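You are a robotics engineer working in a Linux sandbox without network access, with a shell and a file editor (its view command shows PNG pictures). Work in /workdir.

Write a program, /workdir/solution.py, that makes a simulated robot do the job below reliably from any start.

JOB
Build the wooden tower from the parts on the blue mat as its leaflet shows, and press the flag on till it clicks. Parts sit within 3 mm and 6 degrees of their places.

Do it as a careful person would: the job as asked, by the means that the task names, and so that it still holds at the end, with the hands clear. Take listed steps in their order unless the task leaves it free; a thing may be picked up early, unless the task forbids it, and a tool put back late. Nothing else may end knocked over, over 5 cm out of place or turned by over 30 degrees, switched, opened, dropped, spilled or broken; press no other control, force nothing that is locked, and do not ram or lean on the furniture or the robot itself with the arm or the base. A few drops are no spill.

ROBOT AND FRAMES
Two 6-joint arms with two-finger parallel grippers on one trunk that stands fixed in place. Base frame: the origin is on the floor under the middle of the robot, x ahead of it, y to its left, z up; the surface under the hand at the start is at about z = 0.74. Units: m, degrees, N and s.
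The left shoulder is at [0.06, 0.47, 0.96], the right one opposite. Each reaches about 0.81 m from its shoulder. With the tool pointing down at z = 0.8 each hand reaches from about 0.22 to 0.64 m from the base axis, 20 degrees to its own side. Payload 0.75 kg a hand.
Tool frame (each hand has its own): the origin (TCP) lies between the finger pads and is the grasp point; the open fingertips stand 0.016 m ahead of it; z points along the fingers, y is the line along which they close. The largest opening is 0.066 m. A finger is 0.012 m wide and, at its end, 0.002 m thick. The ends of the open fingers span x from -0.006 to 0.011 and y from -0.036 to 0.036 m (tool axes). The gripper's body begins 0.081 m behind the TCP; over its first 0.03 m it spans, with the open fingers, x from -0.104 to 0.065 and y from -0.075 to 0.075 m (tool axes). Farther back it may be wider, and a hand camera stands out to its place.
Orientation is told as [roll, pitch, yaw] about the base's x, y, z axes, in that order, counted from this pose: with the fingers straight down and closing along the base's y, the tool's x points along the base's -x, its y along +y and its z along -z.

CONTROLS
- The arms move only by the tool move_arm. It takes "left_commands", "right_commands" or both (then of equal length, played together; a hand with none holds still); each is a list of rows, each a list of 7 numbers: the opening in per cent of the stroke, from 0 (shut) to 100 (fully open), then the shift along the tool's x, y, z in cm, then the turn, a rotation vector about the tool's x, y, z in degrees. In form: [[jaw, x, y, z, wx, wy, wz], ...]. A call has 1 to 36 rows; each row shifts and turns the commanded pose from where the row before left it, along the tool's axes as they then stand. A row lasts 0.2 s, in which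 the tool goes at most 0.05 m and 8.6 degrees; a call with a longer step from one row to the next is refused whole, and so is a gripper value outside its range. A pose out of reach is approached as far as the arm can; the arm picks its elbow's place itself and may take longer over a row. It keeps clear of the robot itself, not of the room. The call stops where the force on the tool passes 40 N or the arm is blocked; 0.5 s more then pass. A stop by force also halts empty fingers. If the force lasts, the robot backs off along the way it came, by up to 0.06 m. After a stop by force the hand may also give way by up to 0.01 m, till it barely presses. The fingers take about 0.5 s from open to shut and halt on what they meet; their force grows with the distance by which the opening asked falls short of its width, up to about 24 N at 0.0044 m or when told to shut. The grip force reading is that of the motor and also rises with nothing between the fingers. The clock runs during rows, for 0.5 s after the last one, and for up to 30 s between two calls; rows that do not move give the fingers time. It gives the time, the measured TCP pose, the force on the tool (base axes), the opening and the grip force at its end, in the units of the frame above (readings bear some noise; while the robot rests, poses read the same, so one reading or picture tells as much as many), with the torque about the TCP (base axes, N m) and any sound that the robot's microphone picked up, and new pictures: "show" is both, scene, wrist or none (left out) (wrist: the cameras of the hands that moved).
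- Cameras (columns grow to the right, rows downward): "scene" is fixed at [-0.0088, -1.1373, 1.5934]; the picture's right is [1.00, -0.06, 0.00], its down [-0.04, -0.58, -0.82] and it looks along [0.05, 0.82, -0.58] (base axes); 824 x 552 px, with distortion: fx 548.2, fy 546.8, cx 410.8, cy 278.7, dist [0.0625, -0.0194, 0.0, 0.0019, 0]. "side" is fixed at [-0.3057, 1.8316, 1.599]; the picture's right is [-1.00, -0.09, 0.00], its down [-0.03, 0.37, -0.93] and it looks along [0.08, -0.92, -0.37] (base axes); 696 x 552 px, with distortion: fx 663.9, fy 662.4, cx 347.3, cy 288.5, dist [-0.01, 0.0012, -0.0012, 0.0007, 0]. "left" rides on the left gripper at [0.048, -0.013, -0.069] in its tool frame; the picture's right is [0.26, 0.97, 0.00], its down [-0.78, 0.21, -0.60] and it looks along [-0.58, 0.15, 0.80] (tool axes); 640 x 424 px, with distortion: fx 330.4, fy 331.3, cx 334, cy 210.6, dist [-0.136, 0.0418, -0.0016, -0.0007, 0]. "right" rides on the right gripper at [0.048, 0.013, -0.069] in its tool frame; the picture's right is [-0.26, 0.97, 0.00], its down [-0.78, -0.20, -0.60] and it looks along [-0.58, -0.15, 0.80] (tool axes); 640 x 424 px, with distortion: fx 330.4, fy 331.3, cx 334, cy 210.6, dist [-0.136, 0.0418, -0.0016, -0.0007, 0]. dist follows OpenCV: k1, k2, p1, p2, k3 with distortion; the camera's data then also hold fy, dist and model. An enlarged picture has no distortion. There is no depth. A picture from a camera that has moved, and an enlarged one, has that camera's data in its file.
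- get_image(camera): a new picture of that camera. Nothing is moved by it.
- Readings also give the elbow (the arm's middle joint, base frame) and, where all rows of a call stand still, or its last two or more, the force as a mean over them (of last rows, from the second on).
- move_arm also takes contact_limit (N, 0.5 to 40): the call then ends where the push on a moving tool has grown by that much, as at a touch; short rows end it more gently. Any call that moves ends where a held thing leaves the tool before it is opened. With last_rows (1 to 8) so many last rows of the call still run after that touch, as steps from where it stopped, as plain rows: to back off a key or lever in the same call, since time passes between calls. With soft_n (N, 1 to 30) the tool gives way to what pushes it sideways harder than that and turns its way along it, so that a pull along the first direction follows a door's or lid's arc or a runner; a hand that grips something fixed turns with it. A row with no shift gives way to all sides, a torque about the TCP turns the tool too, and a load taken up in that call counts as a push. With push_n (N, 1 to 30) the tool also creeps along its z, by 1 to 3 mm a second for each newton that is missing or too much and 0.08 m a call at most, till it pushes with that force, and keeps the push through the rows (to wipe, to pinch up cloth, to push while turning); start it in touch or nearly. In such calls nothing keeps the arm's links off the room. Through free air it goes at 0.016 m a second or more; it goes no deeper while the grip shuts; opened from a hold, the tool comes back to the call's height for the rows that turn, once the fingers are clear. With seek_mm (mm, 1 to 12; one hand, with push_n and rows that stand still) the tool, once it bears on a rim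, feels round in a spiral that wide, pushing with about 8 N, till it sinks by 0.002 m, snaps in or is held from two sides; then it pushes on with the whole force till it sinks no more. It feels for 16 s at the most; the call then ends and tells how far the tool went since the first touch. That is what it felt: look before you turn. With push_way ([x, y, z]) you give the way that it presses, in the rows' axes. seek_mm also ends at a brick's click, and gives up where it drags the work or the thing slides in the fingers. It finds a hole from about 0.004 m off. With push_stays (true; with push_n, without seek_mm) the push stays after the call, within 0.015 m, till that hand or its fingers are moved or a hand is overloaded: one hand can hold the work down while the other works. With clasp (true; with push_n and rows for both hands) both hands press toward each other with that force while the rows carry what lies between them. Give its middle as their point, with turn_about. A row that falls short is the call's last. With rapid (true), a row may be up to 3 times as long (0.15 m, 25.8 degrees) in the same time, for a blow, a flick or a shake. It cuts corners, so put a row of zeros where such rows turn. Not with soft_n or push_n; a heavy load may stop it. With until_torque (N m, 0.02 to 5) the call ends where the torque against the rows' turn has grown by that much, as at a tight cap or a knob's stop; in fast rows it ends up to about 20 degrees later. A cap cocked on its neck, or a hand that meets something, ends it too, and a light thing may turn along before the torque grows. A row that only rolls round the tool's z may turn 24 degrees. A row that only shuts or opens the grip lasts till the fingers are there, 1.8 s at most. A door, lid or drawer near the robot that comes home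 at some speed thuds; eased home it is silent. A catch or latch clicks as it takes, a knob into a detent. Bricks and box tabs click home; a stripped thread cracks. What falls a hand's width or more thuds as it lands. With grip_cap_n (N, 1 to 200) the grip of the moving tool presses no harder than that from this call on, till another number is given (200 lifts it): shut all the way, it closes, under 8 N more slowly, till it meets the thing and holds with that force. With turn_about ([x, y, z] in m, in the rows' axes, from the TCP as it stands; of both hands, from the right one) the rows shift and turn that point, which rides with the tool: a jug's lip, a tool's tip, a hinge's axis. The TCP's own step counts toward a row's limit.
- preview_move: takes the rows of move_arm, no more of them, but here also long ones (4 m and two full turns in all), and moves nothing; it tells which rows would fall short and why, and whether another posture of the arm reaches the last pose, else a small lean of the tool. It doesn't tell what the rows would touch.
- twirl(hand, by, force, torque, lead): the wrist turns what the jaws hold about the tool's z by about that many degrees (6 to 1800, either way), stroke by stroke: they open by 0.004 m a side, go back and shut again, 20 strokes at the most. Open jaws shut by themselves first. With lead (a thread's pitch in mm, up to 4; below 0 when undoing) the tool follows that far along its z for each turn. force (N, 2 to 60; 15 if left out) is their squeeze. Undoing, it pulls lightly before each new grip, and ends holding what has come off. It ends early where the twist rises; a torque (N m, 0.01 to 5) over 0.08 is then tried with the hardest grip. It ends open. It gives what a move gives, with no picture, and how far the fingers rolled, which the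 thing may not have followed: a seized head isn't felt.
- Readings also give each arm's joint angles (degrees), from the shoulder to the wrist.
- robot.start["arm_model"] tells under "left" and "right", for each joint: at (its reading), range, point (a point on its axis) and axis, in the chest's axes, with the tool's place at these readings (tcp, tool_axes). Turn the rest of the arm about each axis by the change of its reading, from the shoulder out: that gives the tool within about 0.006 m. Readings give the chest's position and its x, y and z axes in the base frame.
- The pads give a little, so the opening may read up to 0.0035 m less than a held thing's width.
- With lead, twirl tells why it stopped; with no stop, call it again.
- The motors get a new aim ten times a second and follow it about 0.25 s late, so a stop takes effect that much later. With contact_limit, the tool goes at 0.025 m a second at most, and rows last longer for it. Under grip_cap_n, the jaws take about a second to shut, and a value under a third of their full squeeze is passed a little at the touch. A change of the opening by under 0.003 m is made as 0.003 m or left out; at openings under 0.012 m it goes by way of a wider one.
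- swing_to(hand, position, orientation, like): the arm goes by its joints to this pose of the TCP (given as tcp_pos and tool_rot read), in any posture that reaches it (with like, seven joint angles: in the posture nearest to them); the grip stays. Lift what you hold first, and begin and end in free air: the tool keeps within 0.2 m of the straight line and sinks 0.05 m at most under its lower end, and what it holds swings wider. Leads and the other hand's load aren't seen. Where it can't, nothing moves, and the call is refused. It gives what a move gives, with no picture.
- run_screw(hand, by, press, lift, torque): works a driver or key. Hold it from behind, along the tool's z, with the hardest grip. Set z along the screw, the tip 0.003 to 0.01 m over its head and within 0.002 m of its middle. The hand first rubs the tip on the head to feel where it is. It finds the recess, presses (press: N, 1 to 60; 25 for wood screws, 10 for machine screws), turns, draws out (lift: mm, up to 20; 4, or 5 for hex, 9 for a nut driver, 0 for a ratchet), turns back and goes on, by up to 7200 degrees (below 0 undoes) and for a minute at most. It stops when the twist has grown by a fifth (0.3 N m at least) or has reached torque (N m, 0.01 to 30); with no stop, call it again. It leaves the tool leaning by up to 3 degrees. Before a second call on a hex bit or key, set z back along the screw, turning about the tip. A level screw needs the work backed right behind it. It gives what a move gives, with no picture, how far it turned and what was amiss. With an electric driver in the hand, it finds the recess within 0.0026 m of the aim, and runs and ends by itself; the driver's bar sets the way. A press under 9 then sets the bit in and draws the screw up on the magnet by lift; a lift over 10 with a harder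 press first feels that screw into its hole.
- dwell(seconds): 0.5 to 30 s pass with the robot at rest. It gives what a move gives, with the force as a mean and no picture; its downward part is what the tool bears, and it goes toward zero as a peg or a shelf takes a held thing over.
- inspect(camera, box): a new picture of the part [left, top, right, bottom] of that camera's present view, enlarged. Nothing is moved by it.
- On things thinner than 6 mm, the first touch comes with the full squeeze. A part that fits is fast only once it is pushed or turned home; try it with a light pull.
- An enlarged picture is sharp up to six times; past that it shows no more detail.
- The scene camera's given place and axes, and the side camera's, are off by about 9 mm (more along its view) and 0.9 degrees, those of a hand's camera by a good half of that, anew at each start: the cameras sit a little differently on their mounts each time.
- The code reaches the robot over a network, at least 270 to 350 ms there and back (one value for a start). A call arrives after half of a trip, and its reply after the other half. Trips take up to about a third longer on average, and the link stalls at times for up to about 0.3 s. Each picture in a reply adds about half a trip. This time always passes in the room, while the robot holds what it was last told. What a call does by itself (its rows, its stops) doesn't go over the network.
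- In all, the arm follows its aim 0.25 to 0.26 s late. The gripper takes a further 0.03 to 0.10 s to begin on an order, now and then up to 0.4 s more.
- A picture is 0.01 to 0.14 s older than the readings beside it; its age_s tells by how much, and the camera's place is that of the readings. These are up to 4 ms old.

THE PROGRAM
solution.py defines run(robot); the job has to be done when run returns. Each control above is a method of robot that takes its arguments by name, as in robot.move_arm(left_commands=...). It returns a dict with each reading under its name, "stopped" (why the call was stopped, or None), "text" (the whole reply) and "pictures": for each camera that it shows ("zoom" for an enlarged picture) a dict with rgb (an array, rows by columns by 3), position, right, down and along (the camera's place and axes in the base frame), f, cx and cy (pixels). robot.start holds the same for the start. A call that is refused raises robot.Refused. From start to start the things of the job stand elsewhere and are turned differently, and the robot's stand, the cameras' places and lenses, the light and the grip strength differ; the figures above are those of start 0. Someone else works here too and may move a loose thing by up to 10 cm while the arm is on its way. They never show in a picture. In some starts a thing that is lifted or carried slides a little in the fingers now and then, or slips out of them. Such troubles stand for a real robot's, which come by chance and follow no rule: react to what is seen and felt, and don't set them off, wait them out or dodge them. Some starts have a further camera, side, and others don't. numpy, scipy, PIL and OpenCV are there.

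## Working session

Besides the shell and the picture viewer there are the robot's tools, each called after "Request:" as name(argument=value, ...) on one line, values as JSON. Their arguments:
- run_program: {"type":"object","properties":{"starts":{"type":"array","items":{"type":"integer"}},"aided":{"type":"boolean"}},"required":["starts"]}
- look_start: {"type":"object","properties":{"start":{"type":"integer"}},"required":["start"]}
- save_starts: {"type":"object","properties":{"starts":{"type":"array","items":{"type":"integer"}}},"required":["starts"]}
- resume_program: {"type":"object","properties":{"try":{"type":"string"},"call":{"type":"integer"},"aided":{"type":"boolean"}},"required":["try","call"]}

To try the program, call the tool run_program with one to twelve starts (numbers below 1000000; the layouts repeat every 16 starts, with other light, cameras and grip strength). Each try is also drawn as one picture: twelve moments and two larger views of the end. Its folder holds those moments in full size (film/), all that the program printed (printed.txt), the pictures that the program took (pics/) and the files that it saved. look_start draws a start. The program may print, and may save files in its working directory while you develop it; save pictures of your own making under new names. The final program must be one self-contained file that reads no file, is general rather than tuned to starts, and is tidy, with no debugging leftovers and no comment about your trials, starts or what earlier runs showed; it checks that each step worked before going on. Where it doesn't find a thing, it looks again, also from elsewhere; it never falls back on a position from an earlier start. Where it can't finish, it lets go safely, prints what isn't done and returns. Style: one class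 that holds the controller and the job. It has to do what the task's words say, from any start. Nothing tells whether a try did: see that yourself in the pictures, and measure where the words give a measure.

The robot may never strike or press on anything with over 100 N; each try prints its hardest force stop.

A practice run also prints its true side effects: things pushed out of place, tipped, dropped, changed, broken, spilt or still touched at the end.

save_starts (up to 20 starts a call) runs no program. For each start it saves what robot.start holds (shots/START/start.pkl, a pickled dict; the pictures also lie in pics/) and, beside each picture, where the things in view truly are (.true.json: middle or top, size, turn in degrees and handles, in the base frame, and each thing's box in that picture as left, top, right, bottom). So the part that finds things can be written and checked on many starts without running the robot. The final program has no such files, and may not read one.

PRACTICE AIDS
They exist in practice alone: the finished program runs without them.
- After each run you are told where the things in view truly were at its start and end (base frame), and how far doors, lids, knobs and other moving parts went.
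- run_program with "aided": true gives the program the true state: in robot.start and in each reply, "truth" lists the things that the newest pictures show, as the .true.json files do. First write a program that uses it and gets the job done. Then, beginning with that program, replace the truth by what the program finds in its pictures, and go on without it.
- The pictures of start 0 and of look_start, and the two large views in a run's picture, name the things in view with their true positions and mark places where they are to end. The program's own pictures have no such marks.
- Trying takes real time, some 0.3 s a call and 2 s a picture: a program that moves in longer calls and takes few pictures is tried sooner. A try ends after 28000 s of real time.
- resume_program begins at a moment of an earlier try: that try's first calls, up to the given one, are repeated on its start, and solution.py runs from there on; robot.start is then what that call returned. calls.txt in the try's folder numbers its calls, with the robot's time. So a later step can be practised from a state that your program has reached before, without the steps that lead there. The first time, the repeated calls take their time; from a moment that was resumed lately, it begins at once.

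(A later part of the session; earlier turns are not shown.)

View /workdir/runs/026_start74/film.png

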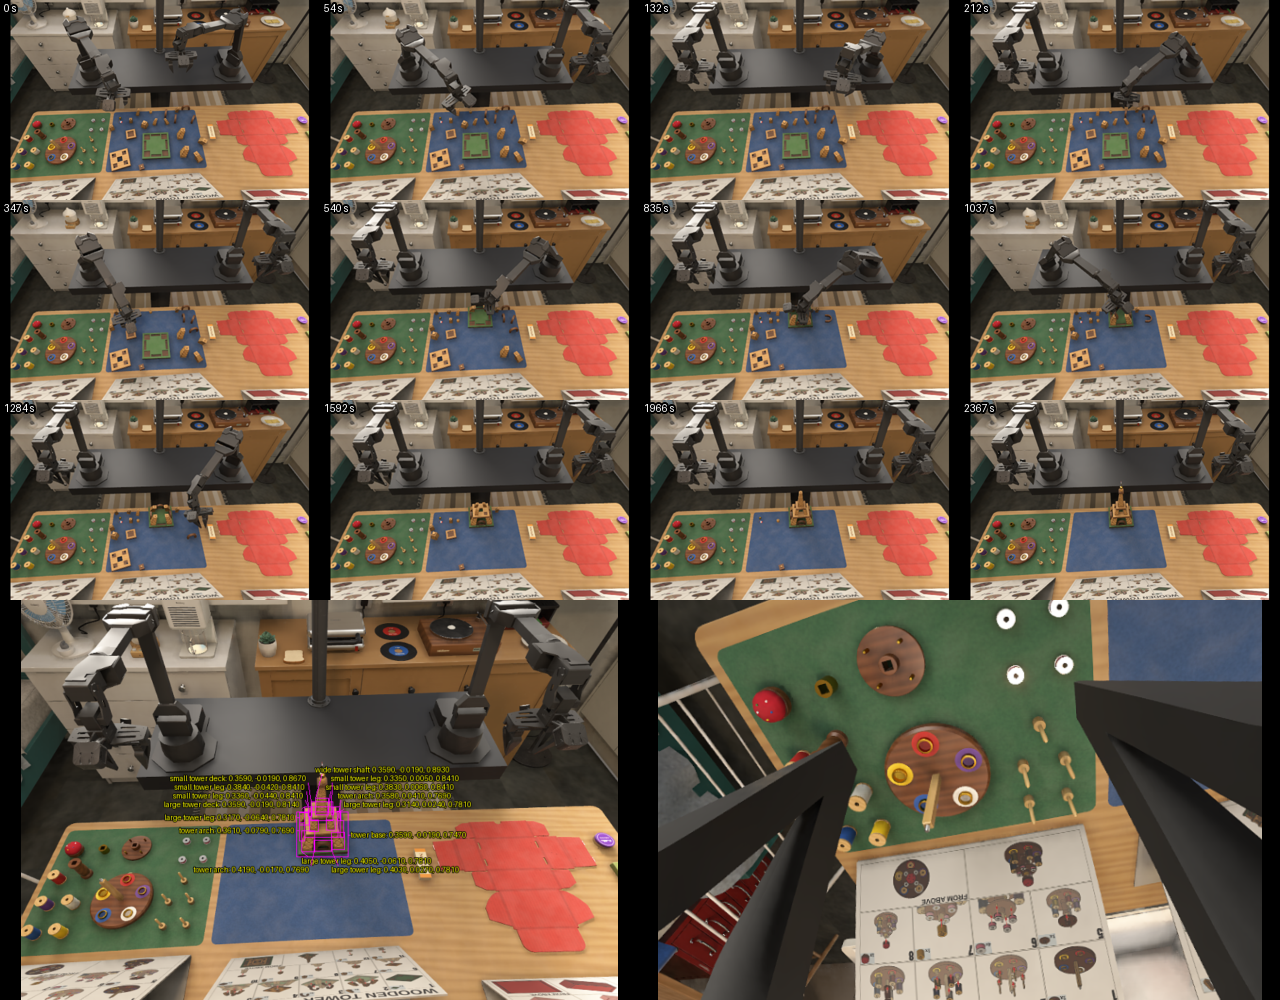

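```bash
cd /workdir; ls; cat dev/mk.sh; wc -l src/*.py
```

```text
dev
keep
pics
runs
shots
solution.py
src
start0
#!/bin/bash
# usage: mk.sh (final) | mk.sh dbg | mk.sh dbg extra.py... 
cd /workdir
if [ -z "$1" ]; then cat src/[a-z]_*.py > solution.py; else shift; cat src/[a-z]_*.py dev/hook.py "$@" > solution.py; fi
python3 -c "import ast;ast.parse(open('solution.py').read())" && wc -l solution.py
  132 src/a_base.py
  192 src/b_shapes.py
  252 src/c_vision.py
  170 src/d_plan.py
  248 src/e_ctrl.py
  113 src/f_look.py
  162 src/g_find.py
  125 src/h_plan.py
  329 src/i_job.py
   23 src/z_run.py
 1746 total
```

```bash
cd /workdir; cat src/a_base.py src/b_shapes.py src/c_vision.py
```

```text
"""Builds the wooden tower on the blue mat, guided by the two hand cameras.

Lengths are in millimetres and angles in radians, except in the calls to the robot.
A pose is a 4 x 4 matrix. A part's own origin lies in the middle of its foot.
"""
import contextlib
import itertools
from types import SimpleNamespace as Record

import cv2
import numpy as np
from scipy.optimize import least_squares, lsq_linear
from scipy.spatial import ConvexHull
from scipy.spatial.transform import Rotation

DEG = np.pi / 180
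X, Y, Z = np.eye(3)
HANDS = ("left", "right")

# ---------------------------------------------------------------- poses


def unit(v):
    return v / (np.linalg.norm(v, axis=-1, keepdims=True) + 1e-12)


def pose(position=(0, 0, 0), turn=(0, 0, 0)):
    """Poses from positions and rotation vectors."""
    position, turn = np.asarray(position, float), np.asarray(turn, float)
    out = np.zeros(np.broadcast_shapes(position.shape, turn.shape)[:-1] + (4, 4))
    turned = Rotation.from_rotvec(turn.reshape(-1, 3)).as_matrix()
    out[..., :3, :3] = turned.reshape(turn.shape + (3,))
    out[..., :3, 3] = position
    out[..., 3, 3] = 1
    return out


def spin(axis, angle):
    return pose(turn=np.multiply.outer(angle, axis))


def inv(t):
    return np.linalg.inv(t)


def apply(t, points):
    return points @ np.swapaxes(t[..., :3, :3], -1, -2) + t[..., None, :3, 3]


def rotvec(t):
    turned = t[..., :3, :3]
    return Rotation.from_matrix(turned.reshape(-1, 3, 3)).as_rotvec().reshape(turned.shape[:-1])


def offset(start, end, point=(0, 0, 0)):
    """Shift of a body's point and the body's turn between two poses, in the outer axes."""
    return np.concatenate([((end - start) @ np.r_[point, 1])[..., :3], rotvec(end @ inv(start))], -1)


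def nudge(t, step, point=(0, 0, 0)):
    """The pose that lies by the given offset from t."""
    step, centre = np.asarray(step, float), (t @ np.r_[point, 1])[..., :3]
    return pose(centre + step[..., :3], step[..., 3:]) @ pose(-centre) @ t


def heading(t):
    return np.arctan2(t[..., 1, 0] - t[..., 0, 1], t[..., 0, 0] + t[..., 1, 1])


def grid(*axes):
    return np.stack(np.meshgrid(*axes, indexing="ij"), -1).reshape(-1, len(axes)).astype(float)


# ---------------------------------------------------------------- arm geometry

SHOULDER = {"left": np.array([60, 470, 960.0]), "right": np.array([60, -470, 960.0])}
JOINT_SIGN = {"left": np.array([-1, 1, 1, -1, 1, -1]), "right": np.ones(6)}
UPPER_ARM, FOREARM, HAND_LENGTH = np.array([60, 0, 300.0]), 300.0, 200.0
FULL_OPENING = 66.1
JOINT_LOW = np.array([-120, -70, 27, -125, 14, -170]) * DEG
JOINT_HIGH = np.array([120, 70, 160, 125, 121, 170]) * DEG
POINTING_DOWN = spin(Y, np.pi)


def arm_poses(hand, q):
    """Poses of the elbow, the wrist and the tool at the joint angles q."""
    q = np.moveaxis(q, -1, 0)
    elbow = pose(SHOULDER[hand]) @ spin(Z, q[0]) @ spin(Y, q[1]) @ pose(UPPER_ARM)
    wrist = elbow @ spin(Y, q[2] - np.pi / 2) @ pose(FOREARM * X) @ spin(X, q[3])
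    return elbow, wrist, wrist @ spin(Y, q[4]) @ spin(X, q[5]) @ pose(HAND_LENGTH * X, np.pi / 2 * Y)


def forward(hand, q):
    return arm_poses(hand, q)[2]


def jacobian(hand, q):
    return offset(forward(hand, q), forward(hand, q + 1e-6 * np.eye(6))).T / 1e-6


def backward(hand, tool):
    """Joint angles for tool poses, with the elbow up; the arm stretches toward what is too far."""
    x, y, z = np.moveaxis(tool[..., :3, 3] - HAND_LENGTH * tool[..., :3, 2] - SHOULDER[hand], -1, 0)
    upper, crank = np.linalg.norm(UPPER_ARM), np.arctan2(UPPER_ARM[0], UPPER_ARM[2])
    bend = np.arccos(np.clip((x * x + y * y + z * z - upper ** 2 - FOREARM ** 2) / (2 * upper * FOREARM), -1, 1))
    waist, elbow = np.arctan2(y, x), bend + crank
    lift = np.arctan2(np.hypot(x, y), z) - np.arctan2(FOREARM * np.sin(bend), upper + FOREARM * np.cos(bend)) - crank
    m = spin(Y, np.pi / 2 - lift - elbow) @ spin(Z, -waist) @ tool @ spin(Y, -np.pi / 2)
    return np.stack([waist, lift, elbow, np.arctan2(m[..., 1, 0], -m[..., 2, 0]),
                     np.arccos(np.clip(m[..., 0, 0], -1, 1)), np.arctan2(m[..., 0, 1], m[..., 0, 2])], -1)


def joint_room(q):
    """How far the joints are from the ends of their working ranges, and the hand's camera from the forearm."""
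    folded = JOINT_HIGH[4] - q[..., 4] + 25 * DEG * np.cos(q[..., 5])
    return np.minimum(np.minimum(q - JOINT_LOW, JOINT_HIGH - q).min(-1), folded)


def read_tool(reading, hand):
    turn = Rotation.from_euler("xyz", reading[hand + "_tool_rot"], degrees=True).as_rotvec()
    return pose(np.array(reading[hand + "_tcp_pos"]) * 1000, turn) @ POINTING_DOWN


def read_joints(reading, hand):
    """The joint readings, refined by the tool's position, which is read more finely."""
    q = np.delete(reading[hand + "_joint angles"], 2) * DEG * JOINT_SIGN[hand]
    weight = np.array([10, 10, 10, 1200, 1200, 1200.0])
    slope = jacobian(hand, q) * weight[:, None]
    miss = offset(forward(hand, q), read_tool(reading, hand)) * weight
    return q + np.linalg.solve(slope.T @ slope + 1e6 * np.eye(6), slope.T @ miss)


# ---------------------------------------------------------------- shapes
#
# A piece is a pair of lists: convex solids, each given by its corners, and edges,
# each given by its two ends, the normals of the faces on either side, and its kind.

CREASE, PRINTED, OUTLINE = range(3)


def square(width, z, x=0, y=0, depth=None):
    half = np.array([width, depth or width]) / 2
    return np.c_[np.array([[-1, -1], [1, -1], [1, 1], [-1, 1]]) * half + [x, y], np.full(4, z)]


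def circle(diameter, z, sides=24):
    angle = np.arange(sides) * 2 * np.pi / sides
    return np.c_[diameter / 2 * np.cos(angle), diameter / 2 * np.sin(angle), np.full(sides, z)]


def loft(*rings, hole=False, stands=False, smooth=()):
    """The solid, or the hole, that a stack of rings spans."""
    solids, edges, faces = [], [], [np.tile(Z if stands or hole else -Z, (len(rings[0]), 1))]
    for low, high in zip(rings, rings[1:]):
        normal = unit(np.cross(np.roll(low + high, -1, 0) - low - high, high - low)) * (-1 if hole else 1)
        faces.append(normal)
        solids += [] if hole else [np.r_[low, high]]
        edges += zip(low, high, normal, np.roll(normal, 1, 0), itertools.repeat(OUTLINE if len(low) > 4 else CREASE))
    faces.append(np.tile(Z, (len(rings[0]), 1)))
    for k, ring in enumerate(rings):
        kind = OUTLINE if k in smooth else CREASE
        edges += zip(ring, np.roll(ring, -1, 0), faces[k], faces[k + 1], itertools.repeat(kind))
    return solids, edges


def plate(width, bottom, top, holes=()):
    """A square plate with holes, each given as x, y, width and depth."""
    solids, edges = [], loft(square(width, bottom), square(width, top), stands=bottom > 0)[1]
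    for x, y, w, d in holes:
        edges += loft(square(w, bottom, x, y, d), square(w, top, x, y, d), hole=True)[1]
    cuts = np.unique([-width / 2, width / 2] + [x + side * w / 2 for x, _, w, _ in holes for side in (-1, 1)])
    for x0, x1 in zip(cuts, cuts[1:]):
        gaps = [y + side * d / 2 for x, y, w, d in holes for side in (-1, 1) if abs(x0 + x1 - 2 * x) < w]
        ends = sorted(gaps + [-width / 2, width / 2])
        solids += [grid((x0, x1), span, (bottom, top)) for span in zip(ends[::2], ends[1::2])]
    return solids, edges


def corner_holes(distance, width):
    return [(x, y, width, width) for x, y in grid((-distance, distance), (-distance, distance))]


def peg(width, z, height, bevel, at=0):
    return loft(square(width, z, at, at), square(width, z + height - bevel, at, at),
                square(width - 2 * bevel, z + height, at, at), stands=True)


def socket(width):
    """The rim of a square hole in the underside."""
    rim = square(width, 0)
    return [], [(a, b, -Z, -Z, CREASE) for a, b in zip(rim, np.roll(rim, 1, 0))]


def truss(foot, foot_height, top, height, rows, lean=0, bevel=0):
    """A leg or a shaft: an upright foot under a tapering body with a printed lattice."""
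    low, high = square(foot, foot_height), square(top, height, lean, lean)
    sole = [square(foot - 2 * bevel, 0)] if bevel else []
    solids, edges = loft(*sole, square(foot, bevel), low, high)
    levels = np.linspace(0.011, 0.985, rows + 1)[:, None]
    for k in range(4):
        normal = unit(np.cross(low[k] - low[k - 1], high[k] - low[k]))
        a, b = (low[i] + levels * (high[i] - low[i]) for i in (k - 1, k))
        a, b = a + 0.052 * (b - a), b + 0.052 * (a - b)
        lines = [*zip(a[:-1], b[1:]), *zip(b[:-1], a[1:]), *zip(a[1:-1], b[1:-1])]
        edges += [(p, q, normal, normal, PRINTED) for p, q in lines]
    return solids, edges


def arch(outer, inner, spring, outer_rise, inner_rise, thickness):
    angle, side = np.linspace(0, np.pi, 11), thickness / 2 * Y
    curves = [np.r_[[r * X], np.c_[r * np.cos(angle), 0 * angle, spring + rise * np.sin(angle)], [-r * X]]
              for r, rise in ((outer, outer_rise), (inner, inner_rise))]
    edges = [(curves[0][k] + s, curves[1][k] + s, -Z, unit(s), CREASE) for k in (0, -1) for s in (side, -side)]
    for curve, sign in zip(curves, (1, -1)):
        normal = np.r_[[-Z], sign * unit(np.cross(Y, np.diff(curve, axis=0))), [-Z]]
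        for k, point in enumerate(curve):
            edges.append((point - side, point + side, normal[k], normal[k + 1], OUTLINE if point[2] else CREASE))
            edges += [(curve[k - 1] + s, point + s, normal[k], unit(s), CREASE) for s in (side, -side) if k]
    blocks = [np.r_[curves[0][k:k + 2], curves[1][k:k + 2]] for k in range(len(angle) + 1)]
    return [np.r_[block + side, block - side] for block in blocks], edges


def cloth(near, far, bottom, top):
    """The flag's three upright stripes."""
    lines = [([x, 0, bottom], [x, 0, top]) for x in np.linspace(near, far, 4)[1:]]
    lines += [([near, 0, z], [far, 0, z]) for z in (bottom, top)]
    return [grid((near, far), (-0.3, 0.3), (bottom, top))], [
        (p + 0.3 * n, q + 0.3 * n, n, n, CREASE) for p, q in lines for n in (Y, -Y)]


def finger(side):
    """One finger of the shut gripper, in the tool's axes. Only the edges near its tip are matched."""
    def section(z, x0, x1, y0, y1):
        return square(x1 - x0, z, (x0 + x1) / 2, side * (y0 + y1) / 2, y1 - y0)

    tip, middle = section(15.8, -1.4, 8.4, 0, 1.74), section(-18.2, -13.6, 14.9, 3.6, 17.5)
    knee, root = section(-52, -28, 29, 5, 26), section(-72, -24, 22, 5, 26)
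    solids, edges = loft(middle, tip)
    return solids + [np.r_[middle, knee], np.r_[knee, root]], edges[:4] + edges[8:]


def make_shape(*pieces, spacing=2.0, symmetry=4):
    """Samples the edges of the pieces and keeps the bounding planes of their solids."""
    solids = [solid for piece in pieces for solid in piece[0]]
    start, end, first, second, kind = map(np.array, zip(*(edge for piece in pieces for edge in piece[1])))
    counts = np.maximum(1, np.round(np.linalg.norm(end - start, axis=1) / spacing)).astype(int)
    edge = np.repeat(np.arange(len(counts)), counts)
    share = np.concatenate([(np.arange(count) + 0.5) / count for count in counts])[:, None]
    planes = [np.unique(ConvexHull(solid).equations.round(5), axis=0) for solid in solids]
    corners = np.concatenate(solids)
    centre = (corners.min(0) + corners.max(0)) / 2
    return Record(points=start[edge] + share * (end - start)[edge], along=unit(end - start)[edge],
                  normals=np.array([first[edge], second[edge]]), kind=kind[edge], solids=solids,
                  planes=np.array([np.resize(p, (max(map(len, planes)), 4)) for p in planes]),
                  corners=corners, centre=centre, radius=np.linalg.norm(corners - centre, axis=1).max(),
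                  alike=spin(Z, np.arange(symmetry) * 2 * np.pi / symmetry))


def grounded(shape, at):
    """A pose that is turned like the given one, with the centre over the origin and the lowest corner level with it."""
    return pose(-np.r_[centre_of(shape, at)[:2], apply(at, shape.corners)[:, 2].min()]) @ at


def resting_poses(shape):
    """The ways a shape can rest firmly, upright first."""
    mass = np.average([s.mean(0) for s in shape.solids], 0, [ConvexHull(s).volume for s in shape.solids])
    faces, downs = ConvexHull(shape.corners).equations, [-Z]
    for face in faces[np.argsort(-faces @ np.r_[mass, 1])]:
        feet = mass - (face @ np.r_[mass, 1]) * (face[:3] + 0.05 * np.cross(face[:3], [X, Y, Z, -X, -Y, -Z]))
        known = (shape.alike[:, :3, :3] @ face[:3] @ np.transpose(downs)).max() > 0.6
        if not known and (feet @ faces[:, :3].T + faces[:, 3]).max() < 0.01:
            downs.append(face[:3])
    return [grounded(shape, pose(turn=Rotation.align_vectors([-Z], [down])[0].as_rotvec())) for down in downs]


def tipped(shape, rests, degrees, ways):
    """Resting poses that are tipped by each of the angles, in so many ways all round."""
    axes = spin(Z, np.arange(ways) * 2 * np.pi / ways)[:, :3, 0]
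    return [grounded(shape, spin(axis, angle * DEG) @ rest) for rest in rests for angle in degrees for axis in axes]


def within(shape, points, margin):
    """Which of the points, given in the shape's axes, lie in it or within the margin of it."""
    return np.any([(points @ planes[:, :3].T + planes[:, 3]).max(-1) < margin for planes in shape.planes], 0)


def centre_of(shape, at):
    return (at @ np.r_[shape.centre, 1])[..., :3]


def span_of(shape, at):
    """The radius of a body as seen from above."""
    return np.linalg.norm((apply(at, shape.corners) - centre_of(shape, at))[:, :2], axis=1).max()


BASE_SLOTS = [(60, 0, 12.8, 54.8), (-60, 0, 12.8, 54.8), (0, 60, 54.8, 12.8), (0, -60, 54.8, 12.8)]
DECK_WELL = [(0, 0, 26.15, 26.15)]
SHAPES = {
    "base": make_shape(loft(square(147, 0), square(149.9, 1.5), square(149.9, 8.2)),
                       plate(149.9, 8.2, 14.1, corner_holes(49, 32.8) + BASE_SLOTS), spacing=4),
    "large leg": make_shape(truss(32.05, 15.4, 22.3, 60, 3, 14.85, 1.2), peg(8.1, 60, 6.1, 1.85, 14.85), symmetry=1),
    "arch": make_shape(arch(26.95, 17.2, 16.1, 27, 19.3, 11.87), symmetry=2),
    "large deck": make_shape(plate(100.1, 0, 6.9, corner_holes(34.1, 9.4) + DECK_WELL),
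                             plate(96.2, 6.9, 11.9, corner_holes(27.05, 20.85) + DECK_WELL), spacing=3),
    "small leg": make_shape(truss(19.9, 13.3, 14.1, 46.1, 3, 8.9, 1.2), peg(7.07, 46.1, 6.1, 1.8, 8.9), symmetry=1),
    "small deck": make_shape(plate(58.2, 0, 6.9, corner_holes(18.1, 8.4)), plate(54.2, 6.9, 11.8, [(0, 0, 35, 35)])),
    "wide shaft": make_shape(truss(34, 12.8, 26.17, 42, 2, 0, 1.2), peg(12.08, 42, 8.1, 1.4)),
    "middle shaft": make_shape(truss(26.1, 9, 20.2, 38.1, 3), peg(9.1, 38.1, 8.1, 1.4), socket(12.8)),
    "narrow shaft": make_shape(truss(19.85, 9, 16.1, 34.2, 3), peg(7.07, 34.2, 8, 1.4), socket(10.2)),
    "cabin": make_shape(loft(square(25.85, 0), square(25.85, 11.9)), peg(7.1, 11.9, 7.2, 1.2), socket(8.2), spacing=1.5),
    "dome": make_shape(loft(circle(19.1, 0), circle(19.1, 9.9), circle(17.2, 13.8), circle(12.1, 17), smooth=(1, 2)),
< truncated 40 characters >17, 12), circle(5.1, 21.9, 12), circle(3.3, 23, 12), stands=True),
                       socket(7.4), spacing=1.2),
    "flag": make_shape(loft(circle(14, 0), circle(14, 10.3), circle(2.1, 13.4), smooth=(2,)), cloth(1.2, 19.4, 23.4, 35.8),
                       loft(circle(2.05, 13.3, 12), circle(2.05, 36.4, 12), smooth=(0, 1)), spacing=1.2, symmetry=1),
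}
RESTS = {name: resting_poses(shape) for name, shape in SHAPES.items()}
FINGERS = {side: make_shape(finger(side), spacing=1) for side in (-1, 1)}


def fingers_at(tool, opening):
    return [(FINGERS[side], tool @ pose(side * opening / 2 * Y)) for side in (-1, 1)]


# ---------------------------------------------------------------- matching shapes to pictures
#
# A body is a pair of a shape and its pose. A spread holds the standard deviations
# of a pose: three of the shape's centre and three of its turn, in the base's axes.


def make_view(picture, camera, cover=()):
    """A picture without distortion, the camera's pose, and the bodies that hide things in it."""
    rgb, focal, middle = picture["rgb"], picture["f"], np.array([picture["cx"], picture["cy"]])
    if "dist" in picture:
        lens, ideal = (np.array([[focal, 0, middle[0]], [0, fy, middle[1]], [0, 0, 1]]) for fy in (picture["fy"], focal))
        maps = cv2.initUndistortRectifyMap(lens, np.array(picture["dist"]), None, ideal, rgb.shape[1::-1], cv2.CV_32FC1)
        rgb = cv2.remap(rgb, *maps, cv2.INTER_CUBIC)
    return Record(rgb=rgb.astype("f4"), focal=focal, middle=middle, size=np.array(rgb.shape[1::-1]),
                  camera=camera, eye=camera[:3, 3], cover=list(cover), filtered={})


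def moved(view, by):
    """The same picture, with the camera and the cover moved by a pose."""
    camera = by @ view.camera
    return Record(**{**vars(view), "camera": camera, "eye": camera[:3, 3], "cover": [(s, by @ t) for s, t in view.cover]})


def project(view, points):
    """Pixels of points, and the points in the camera's axes."""
    local = (points - view.eye) @ view.camera[:3, :3]
    return local[..., :2] / np.maximum(local[..., 2:], 1) * view.focal + view.middle, local


def in_picture(view, pixels, margin=4):
    return ((pixels > margin) & (pixels < view.size - 1 - margin)).all(-1)


def pixels_per_mm(view, point):
    return view.focal / max(project(view, point)[1][2], 20)


def silhouette(view, bodies):
    mask = np.zeros(view.rgb.shape[:2], np.uint8)
    for shape, at in bodies:
        for solid in shape.solids:
            pixels = project(view, apply(at, solid))[0].clip(-9000, 9000)
            cv2.fillConvexPoly(mask, cv2.convexHull(pixels.round().astype(np.int32)), 1)
    return mask


def hidden(points, eye, bodies):
    """Which of the points the bodies hide from the eye."""
    out, rays, lengths = np.zeros(len(points), bool), unit(eye - points), np.linalg.norm(eye - points, axis=1)
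    for shape, at in bodies:
        centre = centre_of(shape, at) - eye
        near = np.flatnonzero(~out & (centre @ centre - (rays @ centre) ** 2 < shape.radius ** 2))
        if len(near):
            planes = np.swapaxes(shape.planes, 0, 1) @ inv(at)
            closing = planes[..., :3] @ rays[near].T + 1e-9
            reach = (planes @ np.r_[eye, 1] + 0.02)[..., None] / closing
            enters, leaves = np.where(closing > 0, reach, 0).max(0), np.where(closing < 0, reach, 1e4).min(0)
            out[near] = (enters.clip(0) < np.minimum(leaves, lengths[near] - 0.5)).any(0)
    return out


def facing(shape, at, eye):
    """Indices of the edge points that would show if nothing stood before them."""
    first, second = (shape.normals * unit(apply(inv(at), eye[None]) - shape.points)).sum(2)
    return np.flatnonzero(np.select([shape.kind == PRINTED, shape.kind == OUTLINE],
                                    [first > 0.22, first * second < 0], np.maximum(first, second) > 0.02))


def edge_points(view, bodies, cover=None):
    """The edge points of the bodies in the picture; with a cover, only those that nothing hides."""
    points, along, kind = [], [], []
    for shape, at in bodies:
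        index = facing(shape, at, view.eye)
        points.append(apply(at, shape.points[index]))
        along.append(shape.along[index] @ at[:3, :3].T)
        kind.append(shape.kind[index])
    points, along, kind = map(np.concatenate, (points, along, kind))
    if cover is not None:
        keep = in_picture(view, project(view, points)[0])
        keep[keep] = ~hidden(points[keep], view.eye, bodies + cover)
        points, along, kind = points[keep], along[keep], kind[keep]
    pixels, local = project(view, points)
    run = (project(view, points + 0.01 * along)[0] - pixels) / 0.01
    normal, scale = unit(run[:, ::-1] * [1, -1]), view.focal / np.maximum(local[:, 2:], 1)
    slope = (np.c_[normal, -(normal * (pixels - view.middle)).sum(1) / view.focal] * scale) @ view.camera[:3, :3].T
    return Record(points=points, along=along, pixels=pixels, normal=normal, slope=slope, printed=kind == PRINTED,
                  weight=np.minimum(1, np.linalg.norm(run, axis=1) / scale[:, 0]))


def derivatives(view, blur):
    """The colours' two slopes and the brightness's three curvatures, relative to the light nearby."""
    if blur not in view.filtered:
        smooth = cv2.GaussianBlur(view.rgb, (0, 0), blur)
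        light = cv2.blur(smooth, (int(4 * blur) * 2 + 1,) * 2) + 25
        grey = smooth[..., :2].mean(2)
        bends = np.dstack([cv2.Sobel(grey, -1, *order, scale=blur ** 2 / 4) for order in ((2, 0), (1, 1), (0, 2))])
        view.filtered[blur] = [cv2.Sobel(smooth, -1, *order, scale=blur / 8) / light for order in ((1, 0), (0, 1))]
        view.filtered[blur].append(bends / light[..., :2].mean(2, keepdims=True))
    return view.filtered[blur]


def edge_offers(view, edges, reach):
    """For each edge point, the offsets and strengths of the best like-running edges of the picture near it."""
    blur = 1.2 if reach < 12 else 2.4
    steps = np.arange(-int(2 * reach / blur) - 1, int(2 * reach / blur) + 2) * blur / 2
    normal = edges.normal[:, None, None]
    taps = (edges.pixels[:, None, None] + steps[:, None, None] * normal
            + np.array([[-2], [0], [2]]) * blur * normal[..., ::-1] * [1, -1])
    gx, gy, bend = (cv2.remap(layer, taps.astype("f4").reshape(len(taps), -1, 2), None, cv2.INTER_LINEAR)
                    .reshape(len(taps), -1, 3, 3).mean(2) for layer in derivatives(view, blur))
    a, b = edges.normal.T[..., None]
    xx, xy, yy = np.moveaxis(bend, 2, 0)
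    printed = edges.printed[:, None]
    across = np.where(printed, xx * a * a + 2 * xy * a * b + yy * b * b,
                      np.linalg.norm(gx * a[..., None] + gy * b[..., None], axis=2))
    astray = np.where(printed, abs(xx * b * b - 2 * xy * a * b + yy * a * a) + abs((yy - xx) * a * b + xy * (a * a - b * b)),
                      np.linalg.norm(gy * a[..., None] - gx * b[..., None], axis=2))
    before, here, after = across[:, :-2], across[:, 1:-1], across[:, 2:]
    peak = (here > before) & (here >= after)
    offsets = steps[1:-1] + peak * blur / 4 * (before - after) / np.minimum(before + after - 2 * here, -1e-9)
    strength = np.maximum(across - 1.5 * astray, 0)[:, 1:-1] * peak
    strength = strength ** 2 / (strength ** 2 + 0.02 ** 2) * np.sqrt(strength / (strength.max(1, keepdims=True) + 1e-9))
    best = np.argsort(-strength, 1)[:, :4]
    return np.take_along_axis(offsets, best, 1), np.take_along_axis(strength, best, 1)


def agree(offsets, strength, expected, width):
    """The offset that each edge point most likely has, and the belief that it has been found at all."""
    belief = strength * np.exp(-0.5 * ((offsets - expected[:, None]) / width) ** 2)
    total = belief.sum(1)
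    return (belief * offsets).sum(1) / (total + 1e-9), total / (total + 0.15)


def fit(view, shape, guess, spread, widths=(3, 2, 1.4, 1, 1), start=None, cover=(), attached=()):
    """Lays a shape's edges, and those of the bodies attached to it, onto the picture's.

    The result holds the pose, the share of the visible edges that were found (score),
    the share of its near side that is visible (seen) and the weight of the evidence (information).
    """
    at, prior = guess if start is None else start, np.diag(np.asarray(spread, float) ** -2)
    for width in widths:
        bodies = [(shape, at)] + [(s, at @ t) for s, t in attached]
        edges = edge_points(view, bodies, view.cover + list(cover))
        if len(edges.points) < 8:
            return Record(pose=at, score=0.0, seen=0, information=0 * prior)
        offers = edge_offers(view, edges, 3 * width)
        slope = np.c_[edges.slope, np.cross(edges.points - centre_of(shape, at), edges.slope)]
        pull, step = prior @ offset(at, guess, shape.centre), np.zeros(6)
        for _ in range(5):
            offsets, belief = agree(*offers, slope @ step, width)
            weighted = slope.T * belief * edges.weight * 0.4 / width ** 2
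            step = np.linalg.solve(weighted @ slope + prior, weighted @ offsets + pull)
        at = nudge(at, step, shape.centre)
    score = np.average(agree(*offers, slope @ step, 1.0)[1], weights=edges.weight)
    showing = ~hidden(edge_points(view, bodies).points, view.eye, bodies)
    return Record(pose=at, score=score, seen=len(slope) / showing.sum(), information=weighted @ slope)


def edge_likeness(view, slack):
    """For eight directions, how much each pixel looks like lying within slack of such an edge."""
    if ("likeness", slack) not in view.filtered:
        gx, gy, _ = derivatives(view, 1.2)
        covered = cv2.dilate(silhouette(view, view.cover), np.ones((9, 9))) > 0
        layers = []
        for a, b in zip(np.cos(np.arange(8) * np.pi / 8).tolist(), np.sin(np.arange(8) * np.pi / 8).tolist()):
            edge = (np.linalg.norm(gx * a + gy * b, axis=2) - 2 * np.linalg.norm(gy * a - gx * b, axis=2)).clip(0) ** 2
            edge = cv2.dilate(edge / (edge + 0.03 ** 2), cv2.getStructuringElement(cv2.MORPH_ELLIPSE, (slack | 1,) * 2))
            layers.append(np.where(covered, 0.2, cv2.GaussianBlur(edge, (0, 0), slack / 2.5)))
        view.filtered["likeness", slack] = np.pad(layers, ((0, 0), (1, 1), (1, 1)), constant_values=0.2)
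    return view.filtered["likeness", slack]


def rate(view, edges, shifts, slack, motion=np.eye(4)):
    """A quick score of edge points that are moved by a pose and then by each of many small shifts."""
    if not len(edges.points):
        return np.zeros(len(shifts))
    some = np.linspace(0, len(edges.points) - 1, min(90, len(edges.points))).astype(int)
    pixels, local = project(view, apply(motion, edges.points[some] + [0 * edges.along[some], edges.along[some]]))
    run = pixels[1] - pixels[0]
    layer = np.round(np.arctan2(-run[:, 0], run[:, 1]) * 8 / np.pi).astype(np.int32) % 8
    x, y, z = local[0].T[:, None].astype("f4") + (shifts @ view.camera[:3, :3]).T[..., None].astype("f4")
    column, row = ((v / z * float(view.focal) + float(mid + 1.5)).astype(np.int32).clip(0, int(size) + 1)
                   for v, mid, size in zip((x, y), view.middle, view.size))
    layers = edge_likeness(view, slack)
    return layers.take((layer * layers.shape[1] + row) * layers.shape[2] + column).mean(1)


def search(view, shape, guess, spread, cover=(), attached=(), tries=3):
    """Like fit, for a guess that may be too far off for the nearest edges to be the right ones."""
    scale = pixels_per_mm(view, centre_of(shape, guess))
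    pitch = np.clip(max(spread[:3]) / 3, 3 / scale, 10 / scale)

    def around(deviations, step):
        steps = grid(*(np.arange(-n, n + 1) for n in (2.5 * np.array(deviations) / step).astype(int))) * step
        steps = steps[np.linalg.norm(steps / deviations, axis=1) < 2.8]
        return steps, 0.005 * ((steps / deviations) ** 2).sum(1)

    (shifts, shift_cost), found = around(spread[:3], pitch), []
    edges = edge_points(view, [(shape, guess)] + [(s, guess @ t) for s, t in attached], list(cover))
    for turn, turn_cost in zip(*around(spread[3:], max(2 * pitch / shape.radius, max(spread[3:]) / 4))):
        at = nudge(guess, np.r_[0, 0, 0, turn], shape.centre)
        scores = rate(view, edges, shifts, int(np.ceil(pitch * scale / 2) * 2 - 1), at @ inv(guess)) - shift_cost
        found += [(scores[k] - turn_cost, shifts[k], at) for k in np.argsort(-scores)[:tries]]
    starts = [guess] + [pose(shift) @ at for _, shift, at in sorted(found, key=lambda entry: -entry[0])[:tries]]
    widths = np.geomspace(max(2.0, 0.5 * pitch * scale), 1, 5)
    return max((fit(view, shape, guess, spread, widths, at, cover, attached) for at in starts), key=lambda f: f.score)


def refit(view, shape, guess, usual, disturbed, cover, enough):
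    """Like search within the usual spread. If that scores less than enough, a clearly better pose in the wider one."""
    near = search(view, shape, guess, usual, cover)
    far = near if near.score > enough or near.seen < 0.2 else search(view, shape, guess, disturbed, cover)
    return far if far.score > near.score + 0.055 else near


def wooden(view, shape, at):
    """Whether a fair share of a body has the colour of wood, or of brass."""
    red, green, blue = view.rgb[silhouette(view, [(shape, at)]) > 0].T
    return np.mean((red > 1.08 * green) & (green > 1.08 * blue)) > 0.25


def overlap(one, other):
    """Whether two parts share too much room for both to be there."""
    return any(within(a.shape, apply(inv(a.pose) @ b.pose, b.shape.points), 0.8).mean() > 0.15
               for a, b in ((one, other), (other, one)))


def candidates(view, shape, rests, middle, reach, level, count):
    """The likeliest poses of a shape that rests within reach of the middle; level gives the height below it."""
    scale = pixels_per_mm(view, middle)
    pitch = max(3.6 / scale, shape.radius / 20, 1.5)
    spots = grid(*[np.arange(-reach, reach, pitch)] * 2, [0]) + middle
    spots[:, 2] = level(spots)
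    spots = spots[in_picture(view, project(view, spots + shape.centre[2] * Z)[0], 12)]
    span = span_of(shape, np.eye(4))
    turns = [spin(Z, yaw) @ rest for rest in rests for yaw in (
        np.arange(0, 2 * np.pi / len(shape.alike), 2 * pitch / span) if rest[2, 2] > 0.99 else
        np.arange(0, 2 * np.pi, 2 * pitch / shape.radius))]
    tiles = np.round((spots - middle) / 150) @ [100, 1, 0]
    best, which, found = np.zeros(len(spots)), np.zeros(len(spots), int), []
    for inside in (tiles == tile for tile in np.unique(tiles)):
        centre = spots[inside].mean(0)
        scores = [rate(view, edge_points(view, [(shape, pose(centre) @ turn)]), spots[inside] - centre, int(pitch * scale) | 1)
                  for turn in turns]
        best[inside], which[inside] = np.max(scores, 0), np.argmax(scores, 0)
    while len(found) < count and best.any():
        k = best.argmax()
        found.append(pose(spots[k]) @ turns[which[k]])
        best[np.linalg.norm(spots - spots[k], axis=1) < 0.5 * span] = 0
    return found
```

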